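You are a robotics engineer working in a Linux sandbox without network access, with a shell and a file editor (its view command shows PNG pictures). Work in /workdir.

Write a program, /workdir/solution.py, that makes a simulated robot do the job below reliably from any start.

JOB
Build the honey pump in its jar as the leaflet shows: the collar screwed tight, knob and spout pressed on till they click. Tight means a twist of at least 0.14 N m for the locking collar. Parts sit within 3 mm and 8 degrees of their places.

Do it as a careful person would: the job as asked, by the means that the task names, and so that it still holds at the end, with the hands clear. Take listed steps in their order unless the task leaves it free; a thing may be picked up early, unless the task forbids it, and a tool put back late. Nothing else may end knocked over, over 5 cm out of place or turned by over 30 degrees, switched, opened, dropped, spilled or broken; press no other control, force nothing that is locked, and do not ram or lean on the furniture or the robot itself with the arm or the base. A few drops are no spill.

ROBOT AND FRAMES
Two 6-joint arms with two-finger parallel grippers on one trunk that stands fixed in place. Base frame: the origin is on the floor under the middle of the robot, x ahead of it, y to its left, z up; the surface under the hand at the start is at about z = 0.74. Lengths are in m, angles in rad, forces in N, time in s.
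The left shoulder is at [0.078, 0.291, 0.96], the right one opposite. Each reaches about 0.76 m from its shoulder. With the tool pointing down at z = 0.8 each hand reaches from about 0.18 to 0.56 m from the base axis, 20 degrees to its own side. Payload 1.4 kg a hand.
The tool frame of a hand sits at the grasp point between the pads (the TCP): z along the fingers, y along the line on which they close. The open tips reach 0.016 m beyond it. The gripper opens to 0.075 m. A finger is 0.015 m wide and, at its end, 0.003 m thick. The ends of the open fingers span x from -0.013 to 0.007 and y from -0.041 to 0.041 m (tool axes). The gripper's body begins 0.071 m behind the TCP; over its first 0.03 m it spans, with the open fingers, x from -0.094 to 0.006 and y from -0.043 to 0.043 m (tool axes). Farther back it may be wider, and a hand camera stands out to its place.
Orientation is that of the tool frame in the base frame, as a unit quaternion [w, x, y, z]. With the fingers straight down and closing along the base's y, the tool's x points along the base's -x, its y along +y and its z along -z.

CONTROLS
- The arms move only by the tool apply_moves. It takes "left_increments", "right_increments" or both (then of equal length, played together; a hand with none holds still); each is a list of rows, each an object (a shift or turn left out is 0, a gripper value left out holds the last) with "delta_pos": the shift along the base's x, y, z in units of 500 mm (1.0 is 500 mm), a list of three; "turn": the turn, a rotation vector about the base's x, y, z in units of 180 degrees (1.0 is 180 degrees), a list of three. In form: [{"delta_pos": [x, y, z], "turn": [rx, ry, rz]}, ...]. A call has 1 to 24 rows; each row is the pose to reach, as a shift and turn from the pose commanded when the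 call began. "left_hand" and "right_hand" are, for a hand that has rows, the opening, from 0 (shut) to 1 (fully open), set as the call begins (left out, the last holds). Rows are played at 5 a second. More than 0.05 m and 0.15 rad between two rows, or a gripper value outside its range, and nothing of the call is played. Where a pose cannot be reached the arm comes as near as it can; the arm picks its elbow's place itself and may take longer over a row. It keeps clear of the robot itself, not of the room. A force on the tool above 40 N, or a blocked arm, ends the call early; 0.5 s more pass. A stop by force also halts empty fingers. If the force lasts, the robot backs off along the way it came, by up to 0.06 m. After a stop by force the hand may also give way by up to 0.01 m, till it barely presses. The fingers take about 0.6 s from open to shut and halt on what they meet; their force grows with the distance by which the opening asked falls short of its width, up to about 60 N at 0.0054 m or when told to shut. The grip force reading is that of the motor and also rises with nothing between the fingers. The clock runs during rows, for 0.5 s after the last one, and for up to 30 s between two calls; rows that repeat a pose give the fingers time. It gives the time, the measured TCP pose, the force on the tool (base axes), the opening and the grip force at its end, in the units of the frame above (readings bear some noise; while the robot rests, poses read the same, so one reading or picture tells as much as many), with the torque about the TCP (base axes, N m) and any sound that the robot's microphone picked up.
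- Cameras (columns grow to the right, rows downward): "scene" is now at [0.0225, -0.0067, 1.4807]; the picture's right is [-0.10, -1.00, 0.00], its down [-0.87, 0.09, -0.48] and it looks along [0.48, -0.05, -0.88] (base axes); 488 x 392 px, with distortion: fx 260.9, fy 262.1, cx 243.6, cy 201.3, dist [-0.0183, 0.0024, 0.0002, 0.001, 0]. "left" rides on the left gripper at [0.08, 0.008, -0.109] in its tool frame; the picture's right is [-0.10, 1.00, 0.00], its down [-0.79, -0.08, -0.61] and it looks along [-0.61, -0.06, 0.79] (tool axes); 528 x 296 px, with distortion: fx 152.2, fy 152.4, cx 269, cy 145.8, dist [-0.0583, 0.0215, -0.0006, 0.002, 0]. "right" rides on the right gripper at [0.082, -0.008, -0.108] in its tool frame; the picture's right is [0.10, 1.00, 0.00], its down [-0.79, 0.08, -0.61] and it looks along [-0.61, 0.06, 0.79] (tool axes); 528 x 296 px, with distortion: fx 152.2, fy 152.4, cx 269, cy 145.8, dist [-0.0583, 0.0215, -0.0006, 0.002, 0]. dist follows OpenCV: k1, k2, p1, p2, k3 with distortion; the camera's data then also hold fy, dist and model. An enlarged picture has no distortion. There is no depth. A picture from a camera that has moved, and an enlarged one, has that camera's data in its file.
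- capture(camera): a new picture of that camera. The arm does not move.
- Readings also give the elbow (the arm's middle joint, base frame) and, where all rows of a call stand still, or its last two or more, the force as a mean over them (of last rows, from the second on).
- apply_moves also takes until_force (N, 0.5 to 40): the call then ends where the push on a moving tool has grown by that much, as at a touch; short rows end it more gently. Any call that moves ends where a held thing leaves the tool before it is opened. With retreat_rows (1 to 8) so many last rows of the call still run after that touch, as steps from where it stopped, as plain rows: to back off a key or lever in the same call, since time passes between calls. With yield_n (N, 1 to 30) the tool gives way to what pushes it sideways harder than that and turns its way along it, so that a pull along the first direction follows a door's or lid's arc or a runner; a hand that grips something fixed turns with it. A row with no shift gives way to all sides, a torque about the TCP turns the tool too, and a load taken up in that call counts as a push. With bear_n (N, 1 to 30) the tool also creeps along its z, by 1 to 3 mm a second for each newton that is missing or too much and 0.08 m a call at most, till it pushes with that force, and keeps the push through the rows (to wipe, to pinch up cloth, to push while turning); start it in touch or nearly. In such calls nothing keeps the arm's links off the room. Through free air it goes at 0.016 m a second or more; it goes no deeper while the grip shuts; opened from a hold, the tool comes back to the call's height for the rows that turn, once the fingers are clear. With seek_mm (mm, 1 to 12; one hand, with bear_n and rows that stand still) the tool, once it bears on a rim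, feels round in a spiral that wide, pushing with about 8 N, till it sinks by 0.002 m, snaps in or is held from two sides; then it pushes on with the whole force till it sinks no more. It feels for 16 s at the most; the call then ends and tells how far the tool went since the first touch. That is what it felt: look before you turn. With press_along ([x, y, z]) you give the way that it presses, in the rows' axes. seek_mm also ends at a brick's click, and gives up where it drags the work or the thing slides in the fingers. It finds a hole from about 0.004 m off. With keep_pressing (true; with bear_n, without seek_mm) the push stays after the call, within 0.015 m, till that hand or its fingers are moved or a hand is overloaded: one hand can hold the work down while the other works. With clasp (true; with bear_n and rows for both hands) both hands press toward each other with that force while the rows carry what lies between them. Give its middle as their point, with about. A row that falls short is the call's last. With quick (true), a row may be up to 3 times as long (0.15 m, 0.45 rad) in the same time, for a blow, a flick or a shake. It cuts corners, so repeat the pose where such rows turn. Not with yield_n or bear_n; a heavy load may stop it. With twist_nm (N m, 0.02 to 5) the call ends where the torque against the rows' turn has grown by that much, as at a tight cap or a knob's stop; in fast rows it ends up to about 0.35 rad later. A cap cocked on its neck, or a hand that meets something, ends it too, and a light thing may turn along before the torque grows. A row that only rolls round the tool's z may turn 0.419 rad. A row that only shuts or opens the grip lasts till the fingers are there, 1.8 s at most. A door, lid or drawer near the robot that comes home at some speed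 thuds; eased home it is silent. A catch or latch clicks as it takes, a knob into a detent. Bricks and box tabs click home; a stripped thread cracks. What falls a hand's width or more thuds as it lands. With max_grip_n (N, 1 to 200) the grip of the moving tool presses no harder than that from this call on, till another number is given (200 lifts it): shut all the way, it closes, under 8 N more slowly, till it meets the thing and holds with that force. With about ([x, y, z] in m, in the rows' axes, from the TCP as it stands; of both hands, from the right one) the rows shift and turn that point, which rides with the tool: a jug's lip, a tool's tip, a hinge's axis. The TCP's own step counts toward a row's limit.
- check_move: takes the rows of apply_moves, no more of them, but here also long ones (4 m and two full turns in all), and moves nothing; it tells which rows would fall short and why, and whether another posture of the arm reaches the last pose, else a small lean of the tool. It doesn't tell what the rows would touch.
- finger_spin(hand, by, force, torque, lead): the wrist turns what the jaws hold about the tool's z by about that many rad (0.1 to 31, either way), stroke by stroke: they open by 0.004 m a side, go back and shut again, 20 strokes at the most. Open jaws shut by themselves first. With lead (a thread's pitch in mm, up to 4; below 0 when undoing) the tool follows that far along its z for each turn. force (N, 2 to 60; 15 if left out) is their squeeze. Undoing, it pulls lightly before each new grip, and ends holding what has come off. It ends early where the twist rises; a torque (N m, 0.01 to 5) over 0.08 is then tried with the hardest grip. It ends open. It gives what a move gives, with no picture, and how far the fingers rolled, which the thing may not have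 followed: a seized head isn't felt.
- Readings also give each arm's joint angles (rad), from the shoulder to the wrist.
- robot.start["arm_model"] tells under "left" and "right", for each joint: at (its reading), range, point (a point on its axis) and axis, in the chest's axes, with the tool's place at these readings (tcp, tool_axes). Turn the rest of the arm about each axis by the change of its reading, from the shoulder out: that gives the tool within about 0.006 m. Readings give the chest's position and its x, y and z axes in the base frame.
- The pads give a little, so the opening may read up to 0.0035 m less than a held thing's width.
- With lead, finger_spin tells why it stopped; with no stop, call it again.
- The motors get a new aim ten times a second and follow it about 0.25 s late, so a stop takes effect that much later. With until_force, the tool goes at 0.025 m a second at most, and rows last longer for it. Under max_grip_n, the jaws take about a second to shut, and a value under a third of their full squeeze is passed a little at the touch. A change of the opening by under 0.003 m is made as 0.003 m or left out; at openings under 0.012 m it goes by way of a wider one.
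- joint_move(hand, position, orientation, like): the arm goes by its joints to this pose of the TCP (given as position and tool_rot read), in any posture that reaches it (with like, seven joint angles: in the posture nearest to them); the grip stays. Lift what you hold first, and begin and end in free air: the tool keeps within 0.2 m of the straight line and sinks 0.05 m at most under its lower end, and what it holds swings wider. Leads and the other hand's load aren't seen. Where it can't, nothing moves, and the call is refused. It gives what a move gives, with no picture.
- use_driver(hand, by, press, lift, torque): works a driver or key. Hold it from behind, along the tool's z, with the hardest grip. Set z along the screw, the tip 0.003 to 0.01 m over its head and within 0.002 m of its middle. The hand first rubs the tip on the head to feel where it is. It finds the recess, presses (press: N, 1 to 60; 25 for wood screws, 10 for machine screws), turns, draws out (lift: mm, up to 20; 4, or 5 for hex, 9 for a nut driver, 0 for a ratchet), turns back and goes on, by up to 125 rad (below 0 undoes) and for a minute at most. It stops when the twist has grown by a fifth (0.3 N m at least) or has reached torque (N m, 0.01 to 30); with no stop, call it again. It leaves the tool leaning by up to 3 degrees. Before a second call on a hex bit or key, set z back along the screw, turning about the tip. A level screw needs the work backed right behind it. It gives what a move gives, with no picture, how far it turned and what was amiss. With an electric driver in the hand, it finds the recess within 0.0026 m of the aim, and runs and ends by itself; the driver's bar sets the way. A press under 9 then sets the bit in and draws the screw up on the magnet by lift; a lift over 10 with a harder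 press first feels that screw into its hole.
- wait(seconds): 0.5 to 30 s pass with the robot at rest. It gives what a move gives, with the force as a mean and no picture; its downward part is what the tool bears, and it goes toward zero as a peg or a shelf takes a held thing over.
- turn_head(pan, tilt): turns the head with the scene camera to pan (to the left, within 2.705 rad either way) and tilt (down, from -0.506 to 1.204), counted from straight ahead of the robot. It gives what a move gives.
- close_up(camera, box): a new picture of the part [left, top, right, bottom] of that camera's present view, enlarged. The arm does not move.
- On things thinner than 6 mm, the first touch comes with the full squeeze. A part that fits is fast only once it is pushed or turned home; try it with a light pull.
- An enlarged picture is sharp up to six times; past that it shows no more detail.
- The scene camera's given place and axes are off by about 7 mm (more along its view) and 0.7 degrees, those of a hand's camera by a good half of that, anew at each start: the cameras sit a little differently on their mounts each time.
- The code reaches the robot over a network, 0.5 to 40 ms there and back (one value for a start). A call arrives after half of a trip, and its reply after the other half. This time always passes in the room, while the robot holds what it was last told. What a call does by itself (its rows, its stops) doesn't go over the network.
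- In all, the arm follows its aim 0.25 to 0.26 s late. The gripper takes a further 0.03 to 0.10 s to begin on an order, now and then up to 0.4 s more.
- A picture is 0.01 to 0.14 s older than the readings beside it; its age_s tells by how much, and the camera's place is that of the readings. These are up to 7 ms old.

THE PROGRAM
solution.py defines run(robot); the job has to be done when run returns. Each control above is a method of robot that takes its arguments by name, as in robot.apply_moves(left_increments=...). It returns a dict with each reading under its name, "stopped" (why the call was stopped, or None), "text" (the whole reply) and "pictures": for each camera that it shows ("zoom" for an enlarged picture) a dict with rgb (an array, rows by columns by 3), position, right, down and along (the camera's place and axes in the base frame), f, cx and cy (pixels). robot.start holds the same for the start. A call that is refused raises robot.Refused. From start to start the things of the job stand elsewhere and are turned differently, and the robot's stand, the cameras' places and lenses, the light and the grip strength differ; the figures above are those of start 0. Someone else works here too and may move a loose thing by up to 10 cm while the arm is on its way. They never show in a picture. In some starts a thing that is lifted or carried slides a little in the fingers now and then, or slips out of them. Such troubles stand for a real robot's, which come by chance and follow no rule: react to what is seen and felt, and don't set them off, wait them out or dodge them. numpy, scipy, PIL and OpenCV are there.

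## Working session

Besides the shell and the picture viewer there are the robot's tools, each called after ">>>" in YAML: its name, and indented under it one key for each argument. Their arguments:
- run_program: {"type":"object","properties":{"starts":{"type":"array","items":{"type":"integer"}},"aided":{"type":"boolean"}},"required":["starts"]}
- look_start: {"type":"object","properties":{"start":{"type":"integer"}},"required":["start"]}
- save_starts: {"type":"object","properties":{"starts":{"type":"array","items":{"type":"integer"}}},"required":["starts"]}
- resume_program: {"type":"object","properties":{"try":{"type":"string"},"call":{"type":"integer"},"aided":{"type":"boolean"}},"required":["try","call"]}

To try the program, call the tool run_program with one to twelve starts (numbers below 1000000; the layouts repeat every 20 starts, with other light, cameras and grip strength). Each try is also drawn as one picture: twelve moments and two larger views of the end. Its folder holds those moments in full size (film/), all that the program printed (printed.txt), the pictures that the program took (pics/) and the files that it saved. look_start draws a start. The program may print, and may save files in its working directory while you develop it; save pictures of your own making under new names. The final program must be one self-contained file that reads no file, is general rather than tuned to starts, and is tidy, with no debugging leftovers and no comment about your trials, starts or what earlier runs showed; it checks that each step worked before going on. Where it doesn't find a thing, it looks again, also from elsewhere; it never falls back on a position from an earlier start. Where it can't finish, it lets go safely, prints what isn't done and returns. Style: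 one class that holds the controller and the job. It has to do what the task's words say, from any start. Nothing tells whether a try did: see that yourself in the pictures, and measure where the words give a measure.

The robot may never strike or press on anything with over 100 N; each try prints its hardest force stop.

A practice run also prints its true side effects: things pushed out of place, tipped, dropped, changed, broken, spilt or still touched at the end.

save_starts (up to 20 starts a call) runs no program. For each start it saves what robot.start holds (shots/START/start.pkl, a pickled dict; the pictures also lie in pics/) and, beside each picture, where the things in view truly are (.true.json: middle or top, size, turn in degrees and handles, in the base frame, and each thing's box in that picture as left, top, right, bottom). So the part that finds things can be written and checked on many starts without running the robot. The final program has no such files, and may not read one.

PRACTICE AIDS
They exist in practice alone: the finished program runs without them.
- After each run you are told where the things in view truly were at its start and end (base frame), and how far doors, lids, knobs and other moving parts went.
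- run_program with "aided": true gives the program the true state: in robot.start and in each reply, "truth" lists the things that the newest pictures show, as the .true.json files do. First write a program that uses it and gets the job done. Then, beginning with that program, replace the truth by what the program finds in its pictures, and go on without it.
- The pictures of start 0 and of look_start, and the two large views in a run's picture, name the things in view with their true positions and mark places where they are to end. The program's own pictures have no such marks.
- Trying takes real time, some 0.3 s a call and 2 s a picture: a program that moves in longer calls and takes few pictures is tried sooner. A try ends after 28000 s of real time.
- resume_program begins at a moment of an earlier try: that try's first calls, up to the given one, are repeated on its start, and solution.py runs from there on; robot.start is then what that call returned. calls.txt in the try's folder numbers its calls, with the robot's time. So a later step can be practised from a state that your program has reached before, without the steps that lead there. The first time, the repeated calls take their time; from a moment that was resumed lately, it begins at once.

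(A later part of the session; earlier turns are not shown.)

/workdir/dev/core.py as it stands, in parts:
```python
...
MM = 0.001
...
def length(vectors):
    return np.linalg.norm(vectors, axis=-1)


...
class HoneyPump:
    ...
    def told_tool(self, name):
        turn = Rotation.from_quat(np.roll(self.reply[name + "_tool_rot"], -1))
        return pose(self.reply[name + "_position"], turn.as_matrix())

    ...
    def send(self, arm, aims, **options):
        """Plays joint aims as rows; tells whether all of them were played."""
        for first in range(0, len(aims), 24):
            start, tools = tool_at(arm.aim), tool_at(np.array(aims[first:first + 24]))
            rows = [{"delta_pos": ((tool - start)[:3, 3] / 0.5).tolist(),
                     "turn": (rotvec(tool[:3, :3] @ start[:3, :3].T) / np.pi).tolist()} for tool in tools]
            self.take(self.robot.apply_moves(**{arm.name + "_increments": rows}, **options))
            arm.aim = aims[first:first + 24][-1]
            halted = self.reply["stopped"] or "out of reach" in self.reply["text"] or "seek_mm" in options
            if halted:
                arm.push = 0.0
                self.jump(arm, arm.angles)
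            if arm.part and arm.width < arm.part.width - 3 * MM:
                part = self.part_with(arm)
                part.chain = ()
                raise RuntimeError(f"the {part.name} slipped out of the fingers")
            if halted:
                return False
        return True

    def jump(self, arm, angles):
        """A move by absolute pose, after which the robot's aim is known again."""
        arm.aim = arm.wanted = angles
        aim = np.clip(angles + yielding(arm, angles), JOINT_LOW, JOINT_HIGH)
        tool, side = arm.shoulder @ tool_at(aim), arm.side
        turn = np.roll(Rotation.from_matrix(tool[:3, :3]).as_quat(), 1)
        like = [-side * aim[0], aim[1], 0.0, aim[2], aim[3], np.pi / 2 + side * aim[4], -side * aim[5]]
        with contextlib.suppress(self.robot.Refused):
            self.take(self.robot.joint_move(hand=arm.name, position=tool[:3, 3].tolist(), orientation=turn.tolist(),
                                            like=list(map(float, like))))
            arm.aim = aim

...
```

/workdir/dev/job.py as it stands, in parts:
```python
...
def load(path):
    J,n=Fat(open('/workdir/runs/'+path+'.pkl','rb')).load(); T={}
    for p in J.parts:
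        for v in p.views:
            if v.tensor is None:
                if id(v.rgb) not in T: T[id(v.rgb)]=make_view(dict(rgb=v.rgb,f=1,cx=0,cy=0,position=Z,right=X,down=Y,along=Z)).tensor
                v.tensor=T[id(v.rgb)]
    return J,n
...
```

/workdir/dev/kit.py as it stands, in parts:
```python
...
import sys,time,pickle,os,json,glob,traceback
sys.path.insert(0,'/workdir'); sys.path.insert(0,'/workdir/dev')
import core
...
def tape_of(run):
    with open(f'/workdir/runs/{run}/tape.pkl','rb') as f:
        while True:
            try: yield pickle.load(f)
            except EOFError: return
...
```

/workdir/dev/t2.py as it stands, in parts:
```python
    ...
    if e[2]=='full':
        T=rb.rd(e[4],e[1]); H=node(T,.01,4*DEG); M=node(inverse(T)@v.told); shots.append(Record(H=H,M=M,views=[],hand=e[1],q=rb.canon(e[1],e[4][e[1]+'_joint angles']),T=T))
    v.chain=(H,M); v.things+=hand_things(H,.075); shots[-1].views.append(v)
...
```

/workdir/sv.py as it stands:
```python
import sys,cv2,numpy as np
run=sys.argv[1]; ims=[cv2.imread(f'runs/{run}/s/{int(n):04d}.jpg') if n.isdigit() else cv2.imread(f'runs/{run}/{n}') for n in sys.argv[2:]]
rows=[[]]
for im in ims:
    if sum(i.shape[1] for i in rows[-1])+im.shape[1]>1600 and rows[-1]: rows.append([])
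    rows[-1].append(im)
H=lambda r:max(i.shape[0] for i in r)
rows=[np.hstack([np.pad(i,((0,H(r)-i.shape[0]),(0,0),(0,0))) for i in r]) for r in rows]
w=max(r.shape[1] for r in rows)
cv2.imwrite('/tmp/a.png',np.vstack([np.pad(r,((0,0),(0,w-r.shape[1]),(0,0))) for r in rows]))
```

View /tmp/a.png

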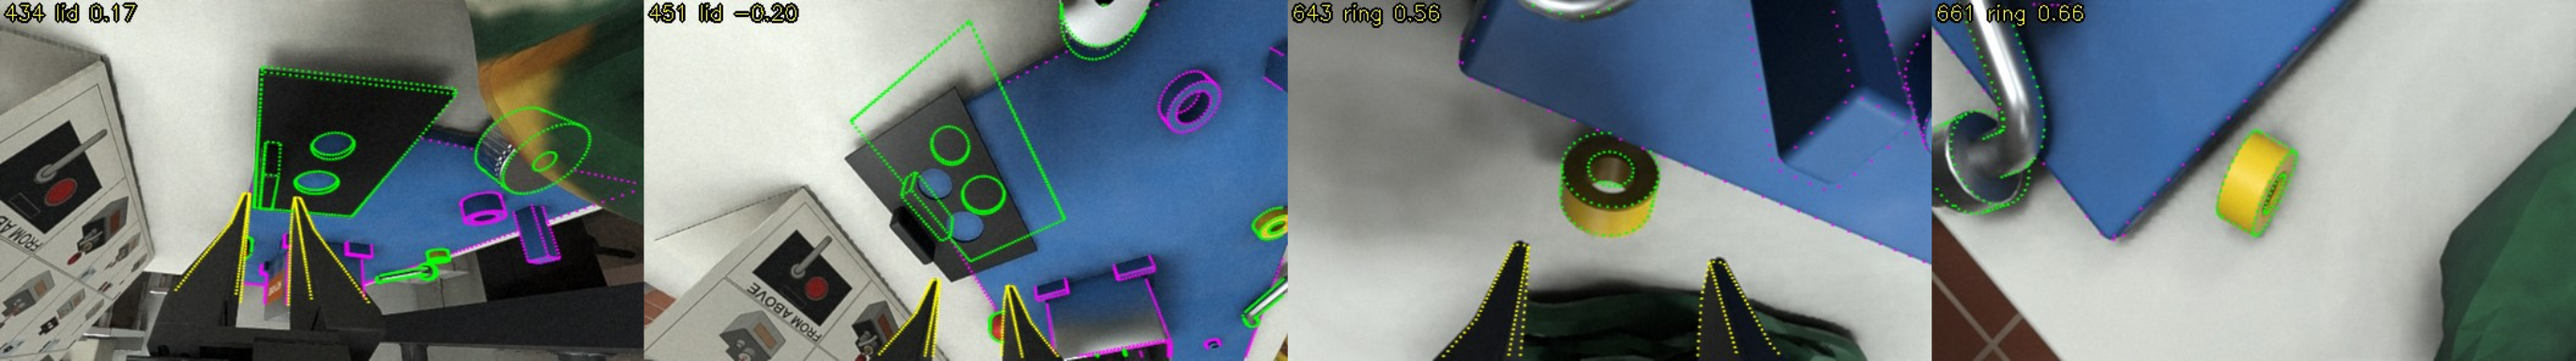

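```bash
cd /workdir; sed -n 1,37p src/c_parts.py; python3 - <<'E'
import json,glob,numpy as np
for L in range(20):
    f=glob.glob(f'shots/{L}/pics/*scene*.true.json')+glob.glob(f'shots/{L}/*scene*.true.json')
    T=json.load(open(f[0])); T=T if isinstance(T,list) else T.get('things',T)
    jar=[t for t in T if 'honey jar' in t['name']]
    o=np.array(jar[0].get('centre',jar[0].get('middle')))*(1,1,0)+(0,0,.754) if jar else None
    for t in T:
        if not any(k in t['name'] for k in('pump','ball','jar','ring','collar')):
            c=np.array(t.get('centre',t.get('middle',t.get('top'))))
            print(L,t['name'],((c-o)*1000).round(),t.get('size'),t.get('turn'),t.get('turn_deg'))
E
```

```text
# ---------------------------------------------------------------- the kit

BARREL, OUTLET = (0, 20), (0, -26)
BOARD_X, BOARD_Y, BOARD_THICK, TABLE_HEIGHT = (-170, 110), (-270, 270), 14, 0.74
TEES = (-125, 115), (-125, 205)
JAR_TOP, LID_THICK = 90, 3.6
COLLAR_WIDTH, COLLAR_HOME = 42.3 * MM, 94 * MM

BOARD = box(BOARD_X, BOARD_Y, (-BOARD_THICK, 0), 6, foot=False)
STANDS = shape(
    cylinder(16.7, 0, 13.8, (-50, 205), 12.4), cylinder(6.7, 0, 13.7, (-50, 125)),
    cylinder(13.8, 0, 16.4, (-80, -216), 8.9), box((-134.5, -123), (-223.8, -208.2), (0, 46.8), foot=False),
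    *[cylinder(7.3, 0, 7, tee, rims=(0,)) for tee in TEES],
    *[box(xs, ys, (0, 16.3), foot=False) for xs in ((-56, -24), (24, 56)) for ys in ((-82, -76), (76, 82))],
    *[solid(grid(xs, ys, (0, 16))) for xs in ((-56, -49), (49, 56)) for ys in ((-76, -51), (51, 76))])
JAR = shape(
    edge(oblong(46, 72.7, 5, JAR_TOP + 0.2), 0, 3), edge(oblong(48, 75, 6, JAR_TOP - 0.3), 0, 3),
    edge([(-48, y, z) for y, z in ((50, 35.2), (50, 68.4), (-50, 68.4), (-50, 35.2), (50, 35.2))], 0, 3),
    *[edge([(x, y, 18), (x, y, 88)], 6, 3) for x, y in grid((-42, 42), (-69, 69))],
    solid(np.vstack([oblong(48, 75, 6, z) for z in (0, JAR_TOP)]), np.vstack([oblong(46, 73, 4, z) for z in (4, 99)])))
TABLE = shape(solid(grid((-235, 450), (-900, 330), (-60, -BOARD_THICK))))
LANDMARKS = "board", "stands", "jar"
# Room that the hands leave alone, for what stands beside the board.
KEEP_OUT = shape(solid(np.vstack([oblong(100, 90, 60, -14), oblong(85, 75, 60, 70), oblong(50, 40, 39, 130)])
                       + (-15, -420, 0)),
                 solid(grid((-200, 150), (-900, -530), (-14, 50))))
# The leaflet leans behind the board: its outline and print, the room that it takes, and all room that it may take.
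LEAFLET = shape(*[box((0, 0.1), ys, zs, 8) for ys, zs in (((-211, 211), (0, 307)), ((-192, -114), (32, 81)))],
                *[edge([(0, y, 10), (0, y, 277)], 0, 8) for y in (-102, 0, 102)],
                *[edge([(0, -203, z), (0, 203, z)], 0, 8) for z in (97, 186)])
LEAFLET_ROOM, LEAFLET_RANGE = (
    shape(solid([(x, y, z) for x, z in ((-ahead, -20), (-ahead, 315), (140, 70)) for y in (-half, half)]))
    for ahead, half in ((4, 216), (35, 280)))


3 green staff t-shirt [ -15. -420.   30.] None None None
4 green staff t-shirt [ -15. -420.   30.] None None None
7 green staff t-shirt [ -15. -420.   30.] None None NoneTraceback (most recent call last):
  File "<stdin>", line 10, in <module>
TypeError: unsupported operand type(s) for -: 'float' and 'NoneType'
```

View /workdir/runs/068_start1000/film.png

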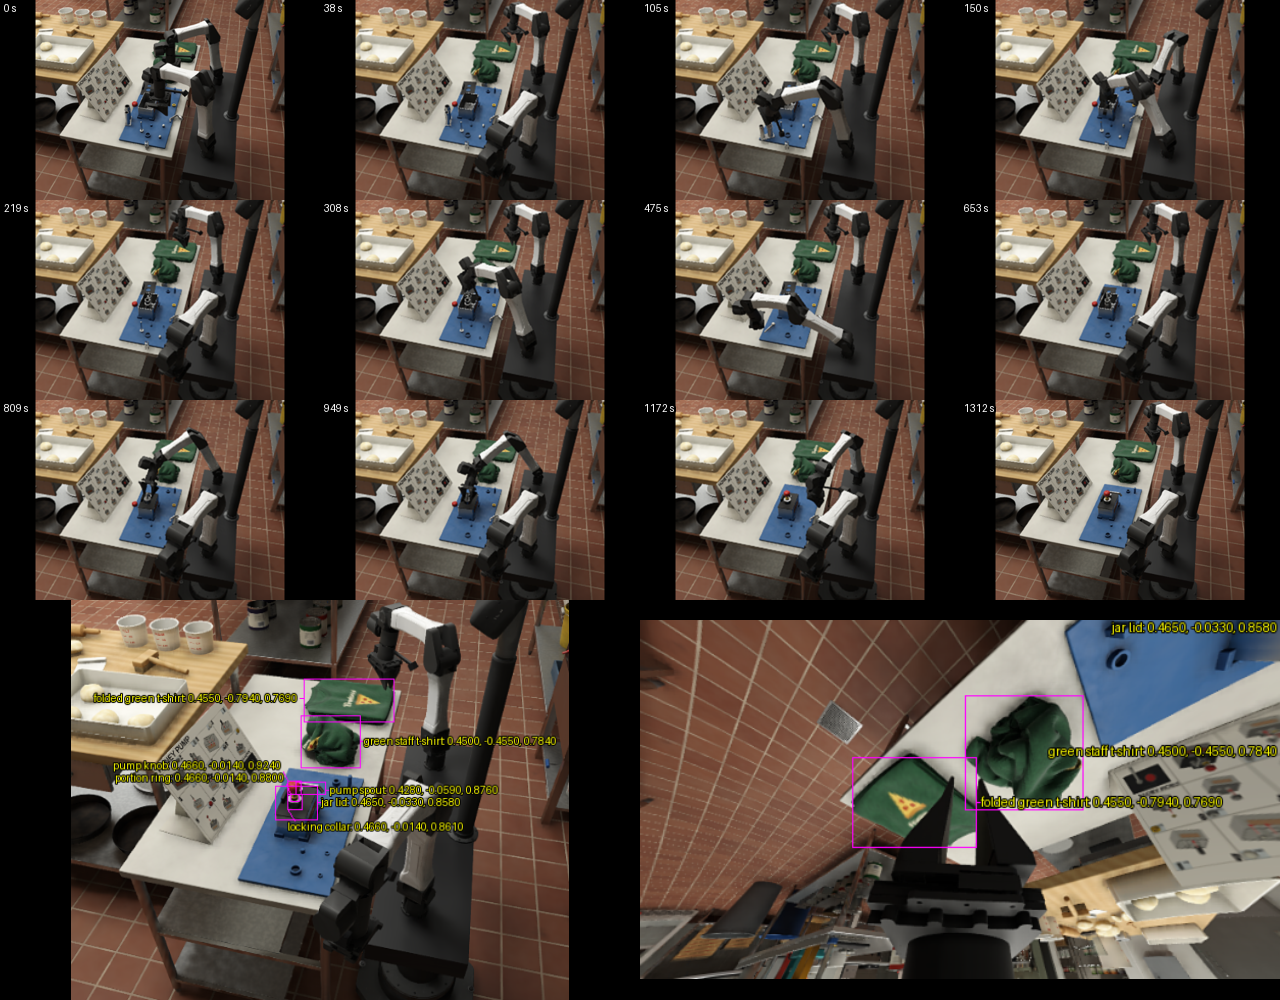

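```bash
cd /workdir; grep -n "class Spy" -A40 dev/kit.py | cut -c1-220; sed -n 1,192p src/e_arm.py | grep -n "def \|^[A-Z_, ]* = " | cut -c1-160
```

```text
24:class Spy:
25-    """counts and times the robot's calls"""
26-    file=None; last=1e9
27-    def record(s): s.file=open('tape.pkl','wb'); pickle.dump(('start',{},packed(s.start)),s.file)
28-    def __init__(s,robot): s.r=robot; s.start=robot.start; s.Refused=robot.Refused; s.n=0; s.t={}; s.truth={}; s.tape=[robot.start]
29-    def __getattr__(s,name):
30-        f=getattr(s.r,name)
31-        def call(**kw):
32-            t=time.time(); r=f(**kw); s.n+=1; e=s.t.setdefault(name,[0,0]); e[0]+=1; e[1]=round(e[1]+time.time()-t,1)
33-            for k in r.get('truth') or []: s.truth[k['name'].split()[-1]]=k
34-            if s.file: pickle.dump((name,kw,packed(r)),s.file); s.file.flush()
35-            if s.n>=s.last: raise KeyError('last call')
36-            s.now=r.get('time_s',0)
37-            return r
38-        return call
39-def truth_of(layout):
40-    f=f'/tmp/truth{layout}.pkl'
41-    if not os.path.exists(f):
42-        T={}
43-        for g in glob.glob('/workdir/shots/*/pics/*.true.json'):
44-            if int(g.split('/')[3])%20==layout:
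45-                for t in json.load(open(g))['things']: T.setdefault(t['name'].split()[-1],t)
46-        pickle.dump(T,open(f,'wb'))
47-    return pickle.load(open(f,'rb'))
48-def slim(v): return Record(**{k:x for k,x in v.__dict__.items() if k not in('tensor','distances','camera')},cam=v.camera.name)
49-
50-class Replay:
51-    """plays a run's tape back, from a call on"""
52-    Refused=OSError
53-    def __init__(s,run,call=0):
54-        s.tape=tape_of(run)
55-        for k in range(call+1): r=next(s.tape)[2]
56-        s.start=unpacked(r)
57-    def __getattr__(s,name):
58-        def call(**kw):
59-            n,_,r=next(s.tape)
60-            if n!=name: raise KeyError(f'tape has {n}, not {name}')
61-            return unpacked(r)
62-        return call
63-def revive(v):
64-    """recompute the tensor of a slimmed view"""
5:SIDES = {"left": 1, "right": -1}
6:JOINT_AXES = np.array([Z, Y, Y, Y, Z, X])
7:JOINT_SEATS = pose(MM * np.array([(0, 0, 0), (20, 0, 0), (0, 0, 264), (245, 0, 60), (74, 0, 0), (0, 0, 0)]))
9:TOOL_SEAT = pose((0.1663, 0, -0.044), rot(Y * np.pi / 2))
10:JOINT_LOW = np.array([-2.0, -1.5, 0.45, -1.51, -1.51, -2.04])
11:JOINT_HIGH = np.array([2.0, 2.0, 2.9, 1.51, 1.51, 2.04])
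12:LINK_MASSES = (1, (0, 0, 0.13), 1.4), (2, (0.13, 0, 0.05), 1.0), (3, (0.06, 0, 0.02), 0.45), (5, (0.057, 0, 0), 1.0)
13:STIFFNESS = np.array([80, 80, 80, 12, 12, 12])
14:FRICTION_LAG = np.array([4, 15, 11, 10, 8, 6]) * 1e-3
15:SAG = np.array([0, -2, -3, 1, 0, 0]) * 1e-3
16:BACKLASH = 0.002
17:FULL_OPENING = 0.075
18:TRUNK = shape(solid(grid((-60, 162), (-412, 412), (835, 895))), solid(drum([(30, 890), (30, 1500)], (-35, 0))))
22:FLAW_MEAN = np.ravel([[0.007, 0, -0.006, 0, -0.021, 0], [0] * 6, [0] * 6,
24:FLAW_SPREAD = np.ravel([[0.02, 0.02, 0.008, 0.008, 0.01, 0.016], [0.001] * 3 + [0.007] * 3,
29:def links(angles):
37:def tool_at(angles):
41:def joint_angles(tools):
59:def leeway(angles):
64:def levers(frames, point):
70:def burden(arm):
75:def yielding(arm, angles):
81:def joint_errors(arm, angles, flaws):
90:def true_links(arm, angles, flaws=None):
100:def motor_angles(arm, tools):
110:def tool_doubt(arm):
117:def learn_flaws(arm, seen, information):
125:def note_travel(arm, angles):
134:def row_aims(start, end, pace):
142:def tool_pose(position, heading, tilt, roll=0.0):
148:FINGER = np.array([(16, 5.4, -3, 3), (8, 6.2, -12.3, 3.9), (-14, 8.3, -26.7, 6.4), (-26, 9.4, -34.5, 10),
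152:def finger_shape(side):
159:def finger_beads(side):
169:FINGER_SHAPES = {side: finger_shape(side) for side in (-1, 1)}
170:FINGER_BEADS = {side: finger_beads(side) for side in (-1, 1)}
171:PALM = shape(solid(grid((-92, 12), (-46, 46), (-84, -58))), solid(grid((-100, -70), (-16, 16), (-116, -84))),
174:PALM_BEADS = np.vstack([beads(grid((-1, -22, -43, -64, -84), (-36, -12, 12, 36), [-71]), 13),
177:LIMBS = {1: ([(0, 0, 70), (0, 0, 264)], 42), 2: ([(0, 0, 0), (50, 0, 58), (245, 0, 60)], 38),
179:LIMB_SHAPES = {k: shape(*pipe(path, radius).solids) for k, (path, radius) in LIMBS.items()}
180:LIMB_BEADS = {k: edge(path, radius, 45)[:, (0, 1, 2, 6)] for k, (path, radius) in LIMBS.items()}
183:def resting_postures(arm, eye):
187:    def screening(angles):
```

```bash
cd /workdir; cat > /tmp/sw.py <<'E'
import sys; sys.path.insert(0,'/workdir/dev')
from kit import *
R=[]
for d in sorted(glob.glob('/workdir/runs/06[78]_start*')):
    run=d.split('/')[-1]; prev=None
    try:
      for k,(name,kw,r) in enumerate(tape_of(run)):
        if 'left_joint angles' not in r: continue
        q={s:np.array(r[s+'_joint angles']) for s in('left','right')}
        if prev is not None:
            for s in q:
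                moving=name=='joint_move' and kw['hand']==s or name=='apply_moves' and s+'_increments' in kw and (len(kw[s+'_increments'])>1 or np.abs(kw[s+'_increments'][0]['delta_pos']).max()>.004)
                if not moving and s==last: R.append((run,k,name,s,q[s],q[s]-prev[s],np.array(r[s+'_position'])-pp[s]))
        prev=q; pp={s:np.array(r[s+'_position']) for s in q}
        last=kw['hand'] if name=='joint_move' else ('left' if 'left_increments' in kw else 'right') if name=='apply_moves' and len(kw.get('left_increments') or kw.get('right_increments'))>1 else None
    except Exception as e: print(run,repr(e)[:50])
pickle.dump(R,open('/tmp/sw.pkl','wb'))
W=[r for r in R if r[2]=='wait']; a=np.array([length(r[6])/MM for r in W]); q3=np.array([r[4][3] for r in W])
print(len(W),np.percentile(a,[50,90,99]).round(2))
for lo,hi in zip((0,.7,.9,1.1,1.4,1.8,2.2),(.7,.9,1.1,1.4,1.8,2.2,3)):
    m=(q3>=lo)&(q3<hi)
    if m.any(): print(lo,hi,m.sum(),np.percentile(a[m],[50,90,100]).round(1))
for k in np.argsort(-a)[:20]: r=W[k]; print(r[0],r[1],r[3],r[4][[0,1,3,4,5,6]].round(2),(r[5][[0,1,3,4,5,6]]*1e3).round(),a[k].round(1))
E
export OMP_NUM_THREADS=1 OPENBLAS_NUM_THREADS=1; python3 /tmp/sw.py; sed -n 120,141p src/e_arm.py
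```

```text
1804 [0.28 0.95 2.09]
0 0.7 75 [0.6 2.4 7.9]
0.7 0.9 147 [0.4 1.2 1.9]
0.9 1.1 219 [0.3 0.9 2.7]
1.1 1.4 416 [0.3 1.  3.6]
1.4 1.8 399 [0.2 0.9 3.1]
1.8 2.2 330 [0.2 0.8 2.5]
2.2 3 218 [0.2 0.6 3.5]
068_start3005 186 left [ 0.25  1.2   0.44  1.31  1.76 -1.96] [  0.  21. -12.  -7.   2.   0.] 7.9
067_start3005 22 left [0.27 0.87 0.63 1.28 1.74 0.38] [  0.   0. -16.  -5.   0.   0.] 6.2
068_start1000 432 right [-0.06  1.15  0.7   1.35  1.1  -1.77] [  0.   7. -34.  16.   0.  -5.] 6.0
067_start3005 192 left [ 0.26  1.16  0.48  1.3   1.76 -1.96] [ -1.   3. -20.   5.   0.   0.] 4.5
068_start157 568 right [0.02 1.42 0.66 0.02 0.83 0.74] [ 0. -2. -9. -3.  0.  0.] 3.9
067_start1002 970 right [ 0.1   0.69  1.27  1.32  0.99 -1.78] [-2. -4. 12. -2.  0.  0.] 3.6
068_start154 100 left [ 0.19 -0.22  2.57  0.02  1.34 -0.22] [ -5.  -7.  11.   0. -10.  -1.] 3.5
067_start1000 559 left [ 0.03  0.94  0.64  1.4   0.94 -0.07] [  0.   0. -14.   2.   0.   0.] 3.4
068_start152 386 left [ 0.55  0.4   1.65  0.25  1.37 -0.08] [-1. -6. 11.  0.  0. -1.] 3.1
068_start1003 405 left [1.12 1.3  0.56 0.96 1.1  1.54] [-2.  0.  7.  0.  0.  0.] 3.1
068_start149 18 left [ 0.98  0.58  1.04  1.41  1.63 -1.88] [  0.   9. -12.   0.   0.  -9.] 2.7
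067_start1002 630 right [0.31 1.31 0.61 0.48 1.7  0.1 ] [ 0. -4.  1.  0.  0.  0.] 2.6
067_start1002 164 right [ 0.05  0.64  1.95 -0.4   0.66  1.17] [ 4.  1.  0.  0. -4.  2.] 2.5
068_start154 124 right [0.31 0.59 1.38 0.41 0.88 0.01] [ 3.  0. -1. -1. -1.  0.] 2.4
068_start148 306 left [ 0.32  0.71  1.78 -0.24  0.65  1.15] [ 5.  0.  0. -1. -2.  2.] 2.3
067_start1000 1038 left [ 0.03  0.97  0.6   1.42  0.94 -0.07] [ 0.  0. -7.  0. -2.  0.] 2.2
068_start154 414 left [0.2  0.61 1.56 0.33 2.07 0.56] [0. 0. 4. 0. 0. 0.] 2.1
068_start148 342 left [-0.13  0.54  1.67  0.97  0.84 -0.25] [ -1.  -2.  10. -11.   0.   0.] 2.1
067_start3006 163 right [ 0.83  0.7   1.66  0.18  1.29 -0.38] [ 2.  0.  2.  0. -4.  0.] 2.1
067_start46 82 right [0.31 0.22 1.79 0.57 1.77 0.27] [-2.  0.  0. -8. -2. -4.] 2.1
    gain = arm.doubt @ slopes.T @ np.linalg.inv(doubt)
    arm.flaws = arm.flaws + gain @ twist(reckoned, seen)
    arm.doubt = arm.doubt - gain @ (doubt - np.linalg.inv(np.linalg.inv(doubt) + information)) @ gain.T


def note_travel(arm, angles):
    """Takes in a new reading: backlash changes sides, and what was only locally true fades."""
    travel, arm.angles = angles - arm.angles, angles
    arm.flank = np.clip(arm.flank - travel / BACKLASH, -1, 1)
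    kept = np.r_[np.ones(30), np.exp(-np.abs(travel) / 0.2 - 0.02)]
    arm.flaws = arm.flaws * kept
    arm.doubt = arm.doubt * np.outer(kept, kept) + np.diag((1 - kept ** 2) * FLAW_SPREAD ** 2)


def row_aims(start, end, pace):
    """Joint aims from one to another, no farther apart than a row may be."""
    tools = tool_at(np.linspace(start, end, 9))
    hops = twist(tools[:-1], tools[1:])
    count = 8 * max(length(hops[:, :3]).max() / 0.04, length(hops[:, 3:]).max() / 0.13, np.abs(end - start).max() / 1.2)
    return list(np.linspace(start, end, 2 + int(count / pace))[1:])
```

```bash
cd /workdir; export OMP_NUM_THREADS=1 OPENBLAS_NUM_THREADS=1; cat /tmp/t6.py; cp dev/core.py /tmp/core_new.py; sed -n 143,182p src/e_arm.py; python3 - <<'E'
import sys; sys.path.insert(0,'/workdir/dev')
from kit import *
for run,a,b in ('068_start148',617,622),('068_start3005',341,346):
  for k,(name,kw,r) in enumerate(tape_of(run)):
    if a<=k<=b and 'right_position' in r: print(k,name,len(kw.get('right_increments',[])),np.round(r['right_position'],4),np.round(r['right_joint angles'],3),r['right_wrist_force'],r['right_ft_torque'],r['right_elbow'],r['stopped'])
    if k>b: break
E
```

```text
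import sys; sys.path.insert(0,'/workdir/dev')
from rp import *
run,state,a,b=sys.argv[1],sys.argv[2],int(sys.argv[3]),int(sys.argv[4])
class K(Job):
    def send(s,arm,aims,**o):
        r=super().send(arm,aims,**o)
        if s.robot.n>=a: print(s.robot.n,arm.name[0],traceback.extract_stack()[-3].name[:8],len(aims),'q',arm.angles.round(3),'q-want',((arm.angles-arm.wanted)*1e3).round().astype(int),'aim-want',((arm.aim-arm.wanted)*1e3).round().astype(int),'F',s.reply[arm.name+'_wrist_force'],(arm.tool.pose[:3,3]/MM).round(1))
        return r
    def shot(s,*a,**k): pass
job.save_state=lambda *a: None
J=replay(run,K,state if state!='-' else None,last=b)
    """A tool that leans from straight down toward a heading."""
    return pose(position) @ spin(Z, heading) @ spin(Y, np.pi - np.asarray(tilt)) @ spin(Z, roll)


# A finger, level by level from its tip: z, x of the near and of the far edge, and thickness.
FINGER = np.array([(16, 5.4, -3, 3), (8, 6.2, -12.3, 3.9), (-14, 8.3, -26.7, 6.4), (-26, 9.4, -34.5, 10),
                   (-40, 10.8, -43.6, 14.4), (-56, 12.3, -56, 19), (-71, 12.3, -80, 20)])


def finger_shape(side):
    levels = [[(x, side * y, z) for y in (0, thick) for x in (near, far)] for z, near, far, thick in FINGER]
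    inner_near, inner_far, outer_near, _ = np.swapaxes(levels, 0, 1)
    lines = inner_near[:6], inner_far[:5], outer_near[:6], [outer_near[0], inner_near[0], inner_far[0]]
    return shape(*[edge(line, 0, 1.5) for line in lines], *[solid(a + b) for a, b in zip(levels, levels[1:])])


def finger_beads(side):
    rows = []
    for z, count in (14.2, 2), (9, 3), (2, 4), (-6, 4), (-14, 4), (-24, 4), (-36, 4), (-50, 4), (-62, 5):
        near, far, thick = (np.interp(-z, -FINGER[:, 0], column) for column in FINGER.T[1:])
        across = np.linspace(near - thick / 2, far + thick / 2, count)
        spare = max(-z / 12, 0)
        rows.append(beads(grid(across, [side * (thick / 2 + spare)], [z]), thick / 2 + spare))
    return np.vstack(rows)


FINGER_SHAPES = {side: finger_shape(side) for side in (-1, 1)}
FINGER_BEADS = {side: finger_beads(side) for side in (-1, 1)}
PALM = shape(solid(grid((-92, 12), (-46, 46), (-84, -58))), solid(grid((-100, -70), (-16, 16), (-116, -84))),
             solid(drum([(31, -84), (31, -175)], (-44, 0))), solid(grid((-20, 80), (-12, 12), (-128, -112))),
             solid(grid((73, 103), (-19, 19), (-131, -101))))
PALM_BEADS = np.vstack([beads(grid((-1, -22, -43, -64, -84), (-36, -12, 12, 36), [-71]), 13),
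                        beads(grid([-44], [0], (-108, -140, -170)), 33), beads([(-86, 0, -100)], 20),
                        beads(grid((0, 22, 44, 66), [0], [-120]), 8), beads(grid([88], (-7, 7), [-116]), 14.5)])
LIMBS = {1: ([(0, 0, 70), (0, 0, 264)], 42), 2: ([(0, 0, 0), (50, 0, 58), (245, 0, 60)], 38),
         3: ([(74, 0, -30), (74, 0, 100)], 42)}
LIMB_SHAPES = {k: shape(*pipe(path, radius).solids) for k, (path, radius) in LIMBS.items()}
LIMB_BEADS = {k: edge(path, radius, 45)[:, (0, 1, 2, 6)] for k, (path, radius) in LIMBS.items()}


619 apply_moves 10 [ 0.4661 -0.1133  0.8795] [ 0.712  0.429  0.     2.328 -0.745  2.517  0.447] [-0.3, 0.5, 3.1] [-0.03, 0.08, -0.01] [0.1589, -0.2149, 1.2] None
620 apply_moves 2 [ 0.4666 -0.1127  0.8799] [ 0.731  0.478  0.     2.327 -0.843  2.601  0.468] [-1.8, -0.4, 7.1] [-0.07, 0.14, 0.0] [0.1651, -0.206, 1.1941] None
621 joint_move 0 [ 0.4667 -0.1137  0.8809] [ 0.731  0.475  0.     2.323 -0.836  2.609  0.475] [-0.4, -0.3, 0.1] [0.0, -0.04, -0.01] [0.1649, -0.2062, 1.195] None
622 wait 0 [ 0.4668 -0.1138  0.8808] [ 0.731  0.475  0.     2.323 -0.836  2.609  0.475] [0.1, -0.4, -0.5] [0.01, 0.01, -0.02] [0.1649, -0.2062, 1.195] None
343 apply_moves 20 [0.4643 0.0105 0.8215] [0.731 0.716 0.    1.567 0.326 1.96  0.642] [-1.7, -0.8, 0.4] [-0.01, 0.03, 0.0] [0.204, -0.1711, 1.159] None
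344 apply_moves 4 [0.464  0.0139 0.7856] [0.737 0.794 0.    1.587 0.234 1.962 0.648] [-0.1, 0.4, 0.6] [-0.01, 0.02, 0.08] [0.2139, -0.1601, 1.145] None
345 apply_moves 4 [0.4656 0.0153 0.7851] [0.737 0.798 0.    1.588 0.22  1.962 0.648] [-0.1, -0.3, 5.2] [-0.05, 0.49, 0.05] [0.2152, -0.1601, 1.144] None
346 apply_moves 6 [0.4655 0.0145 0.8201] [0.735 0.73  0.    1.55  0.328 1.962 0.648] [0.1, 0.4, -1.1] [0.04, -0.05, 0.02] [0.2049, -0.1691, 1.1569] None
```

```bash
cd /workdir; awk -F'[][]' '$2>=694 && $2<900' runs/068_start148/log.txt | grep -vE "line_up|stroke" | cut -c1-190 | head -36; python3 sv.py 068_start148 618 627
```

```text
[694] measure collar slip [-0.1  0.  -0.6 -0.1  1.   0.1] at [ -0.6  20.1 120.1] [ 1.  -0.3] agree [0.51 0.55 0.  ] host [0.7 0.4 4.2] [ 0.1 -0.1  0.1]
[702] measure collar slip [ 0.1 -0.1 -0.2 -0.1 -0.1  0. ] at [  0.5  20.1 120.4] [0.  0.1] agree [0.5  0.55 0.  ] host [0.5 0.9 4.2] [ 0.1 -0.1 -1. ]
[704] !! ['the right tool went since the first touch: [0.0002, 0.0003, 0.0016]'] 
[711] measure collar slip [ 1.1 -0.3 -0.4 -0.1 -0.9  0.7] at [  6.4  21.9 118.9] [-7.5 -4.5] agree [0.51 0.54 0.74] host [1.5 0.7 4.2] [ 0.1 -0.1 -0.6]
[711]   LOWER collar False 9.0 [5.  1.4 2.6]
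[712] TROUBLE install_collar RuntimeError('the collar did not go in') put < install
[721] set_down True [-138.5 -108.4   21.7] [-0.17  0.99  0.01] ()
[731] confirm collar right 0.36 agree 0.69 95.1/0 [ -1.2  -1.6  27.4  25.5 177.8   0. ]
[731] plan collar right [2.57 0.95] w 42.3 tilt 15 head 96  at [-145.1  -81.7   21.1] [ 0.17 -0.98 -0.  ] 0s
[736] confirm collar right 0.33 agree 0.59 95.0/0 [ 0.  -0.   0.3 -0.1  0.   0.1]
[740]   grasp 42.3 -> [41.5 41.1] 52N
[745] measure collar slip [-1.   0.4  2.  -0.1 -3.1  0.3] at [-141.7  -82.8   64.4] [  9.6 -56.4] agree [0.66 0.72]
[749] put collar right tilt 72 head -16 14.0 cost 1.4
[754]   look right LOCK 0.00 tilt 71 head -16 moved [-0.2  0.1 -0.  -0.  -0.  -0. ] sd 0.9 0.24 kit 0.00 0.00 n 0 [ 0.68  0.25  2.18 -0.27 -0.87  0.49]
[755] measure collar slip [-0.4 -0.1  1.   0.3  0.  -0.8] at [ -0.9  19.3 164.5] [1.  1.4] agree [0.65 0.  ] host [ 0.4 21.8 84.3] [-0.04  0.    1.  ]
[761] measure collar slip [-0.1  0.2  0.  -0.  -0.3  0.1] at [ -2.4  21.4 149.8] [-0.2  0.1] agree [0.71 0.  ] host [ 0.3 20.8 83. ] [-0.03  0.    1.  ]
[763] !! ['the right tool went since the first touch: [-0.0023, -0.0049, -0.03]', 'stopped in row 2 (right hand): it sank and bears again, or is held from two sides; the commanded pose is no
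[768] measure collar slip [ 0.8 -0.1 -0.3  0.   3.1  0.1] at [  1.3  22.8 117.3] [ 0.2 -2.7] agree [0.66 0.  ] host [ 0.3 21.1 82.9] [-0.02  0.    1.  ]
[768]   LOWER collar True 9.0 [  2.8   0.2 -27.6]
[771] measure collar slip [-0.1 -0.2  0.1 -0.  -0.2 -0. ] at [  1.6  22.4 117.6] [-0.1 -2.6] agree [0.67 0.  ] host [1.7 0.5 4.3] [ 0.1 -0.1 -1.8]
[778] measure collar slip [-0.2  0.2  0.1 -0.  -0.5  0.1] at [  2.8  20.5 120.9] [-0.5  0.3] agree [0.67 0.  ] host [1.9 0.  4.2] [ 0.1 -0.1 -1. ]
[784] measure collar slip [-0.8 -0.6  0.8 -0.3 -0.7  0.9] at [  3.7  18.7 122.7] [-0.7 -0.6] agree [0.69 0.  ] host [2.2 0.1 4.3] [ 0.1 -0.1 -1.5]
[789] measure collar slip [-0.2 -0.   0.1 -0.1 -0.2  0.2] at [  2.5  19.8 121. ] [-0.4 -0.3] agree [0.7 0. ] host [ 2.2 -0.1  4.3] [ 0.1 -0.1 -1.5]
[791]   in, offset [  0.8  -0.4 -10.7] helpers 0
[797] watch collar 0.72 [  1.5  19.5 101.5] [-0.05  0.02  1.  ] [0.72 0.62]
[797] DONE install_collar t=1094
[861] !! ['stopped in row 23 (right hand): the torque grew by the amount asked; the commanded pose is now the measured one'] 
[876] watch collar 0.69 [ 0.3 20.  95.6] [-0.02  0.    1.  ] [0.69 0.  ]
[876] DONE tighten_collar t=1298
[884] confirm ring right 0.75 agree 0.59  [-0.5  0.2 -0.  -0.5  0.6  0. ]
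[884] plan ring right [3.97 1.58] w 23.6 tilt 26 head 39  at [122.5 -91.6   3.5] [-0.81  0.02 -0.59] 0s
[889] confirm ring right 0.39 agree 0.61  [ 0.1 -0.  -0.  -0.1  0.2  0. ]
```

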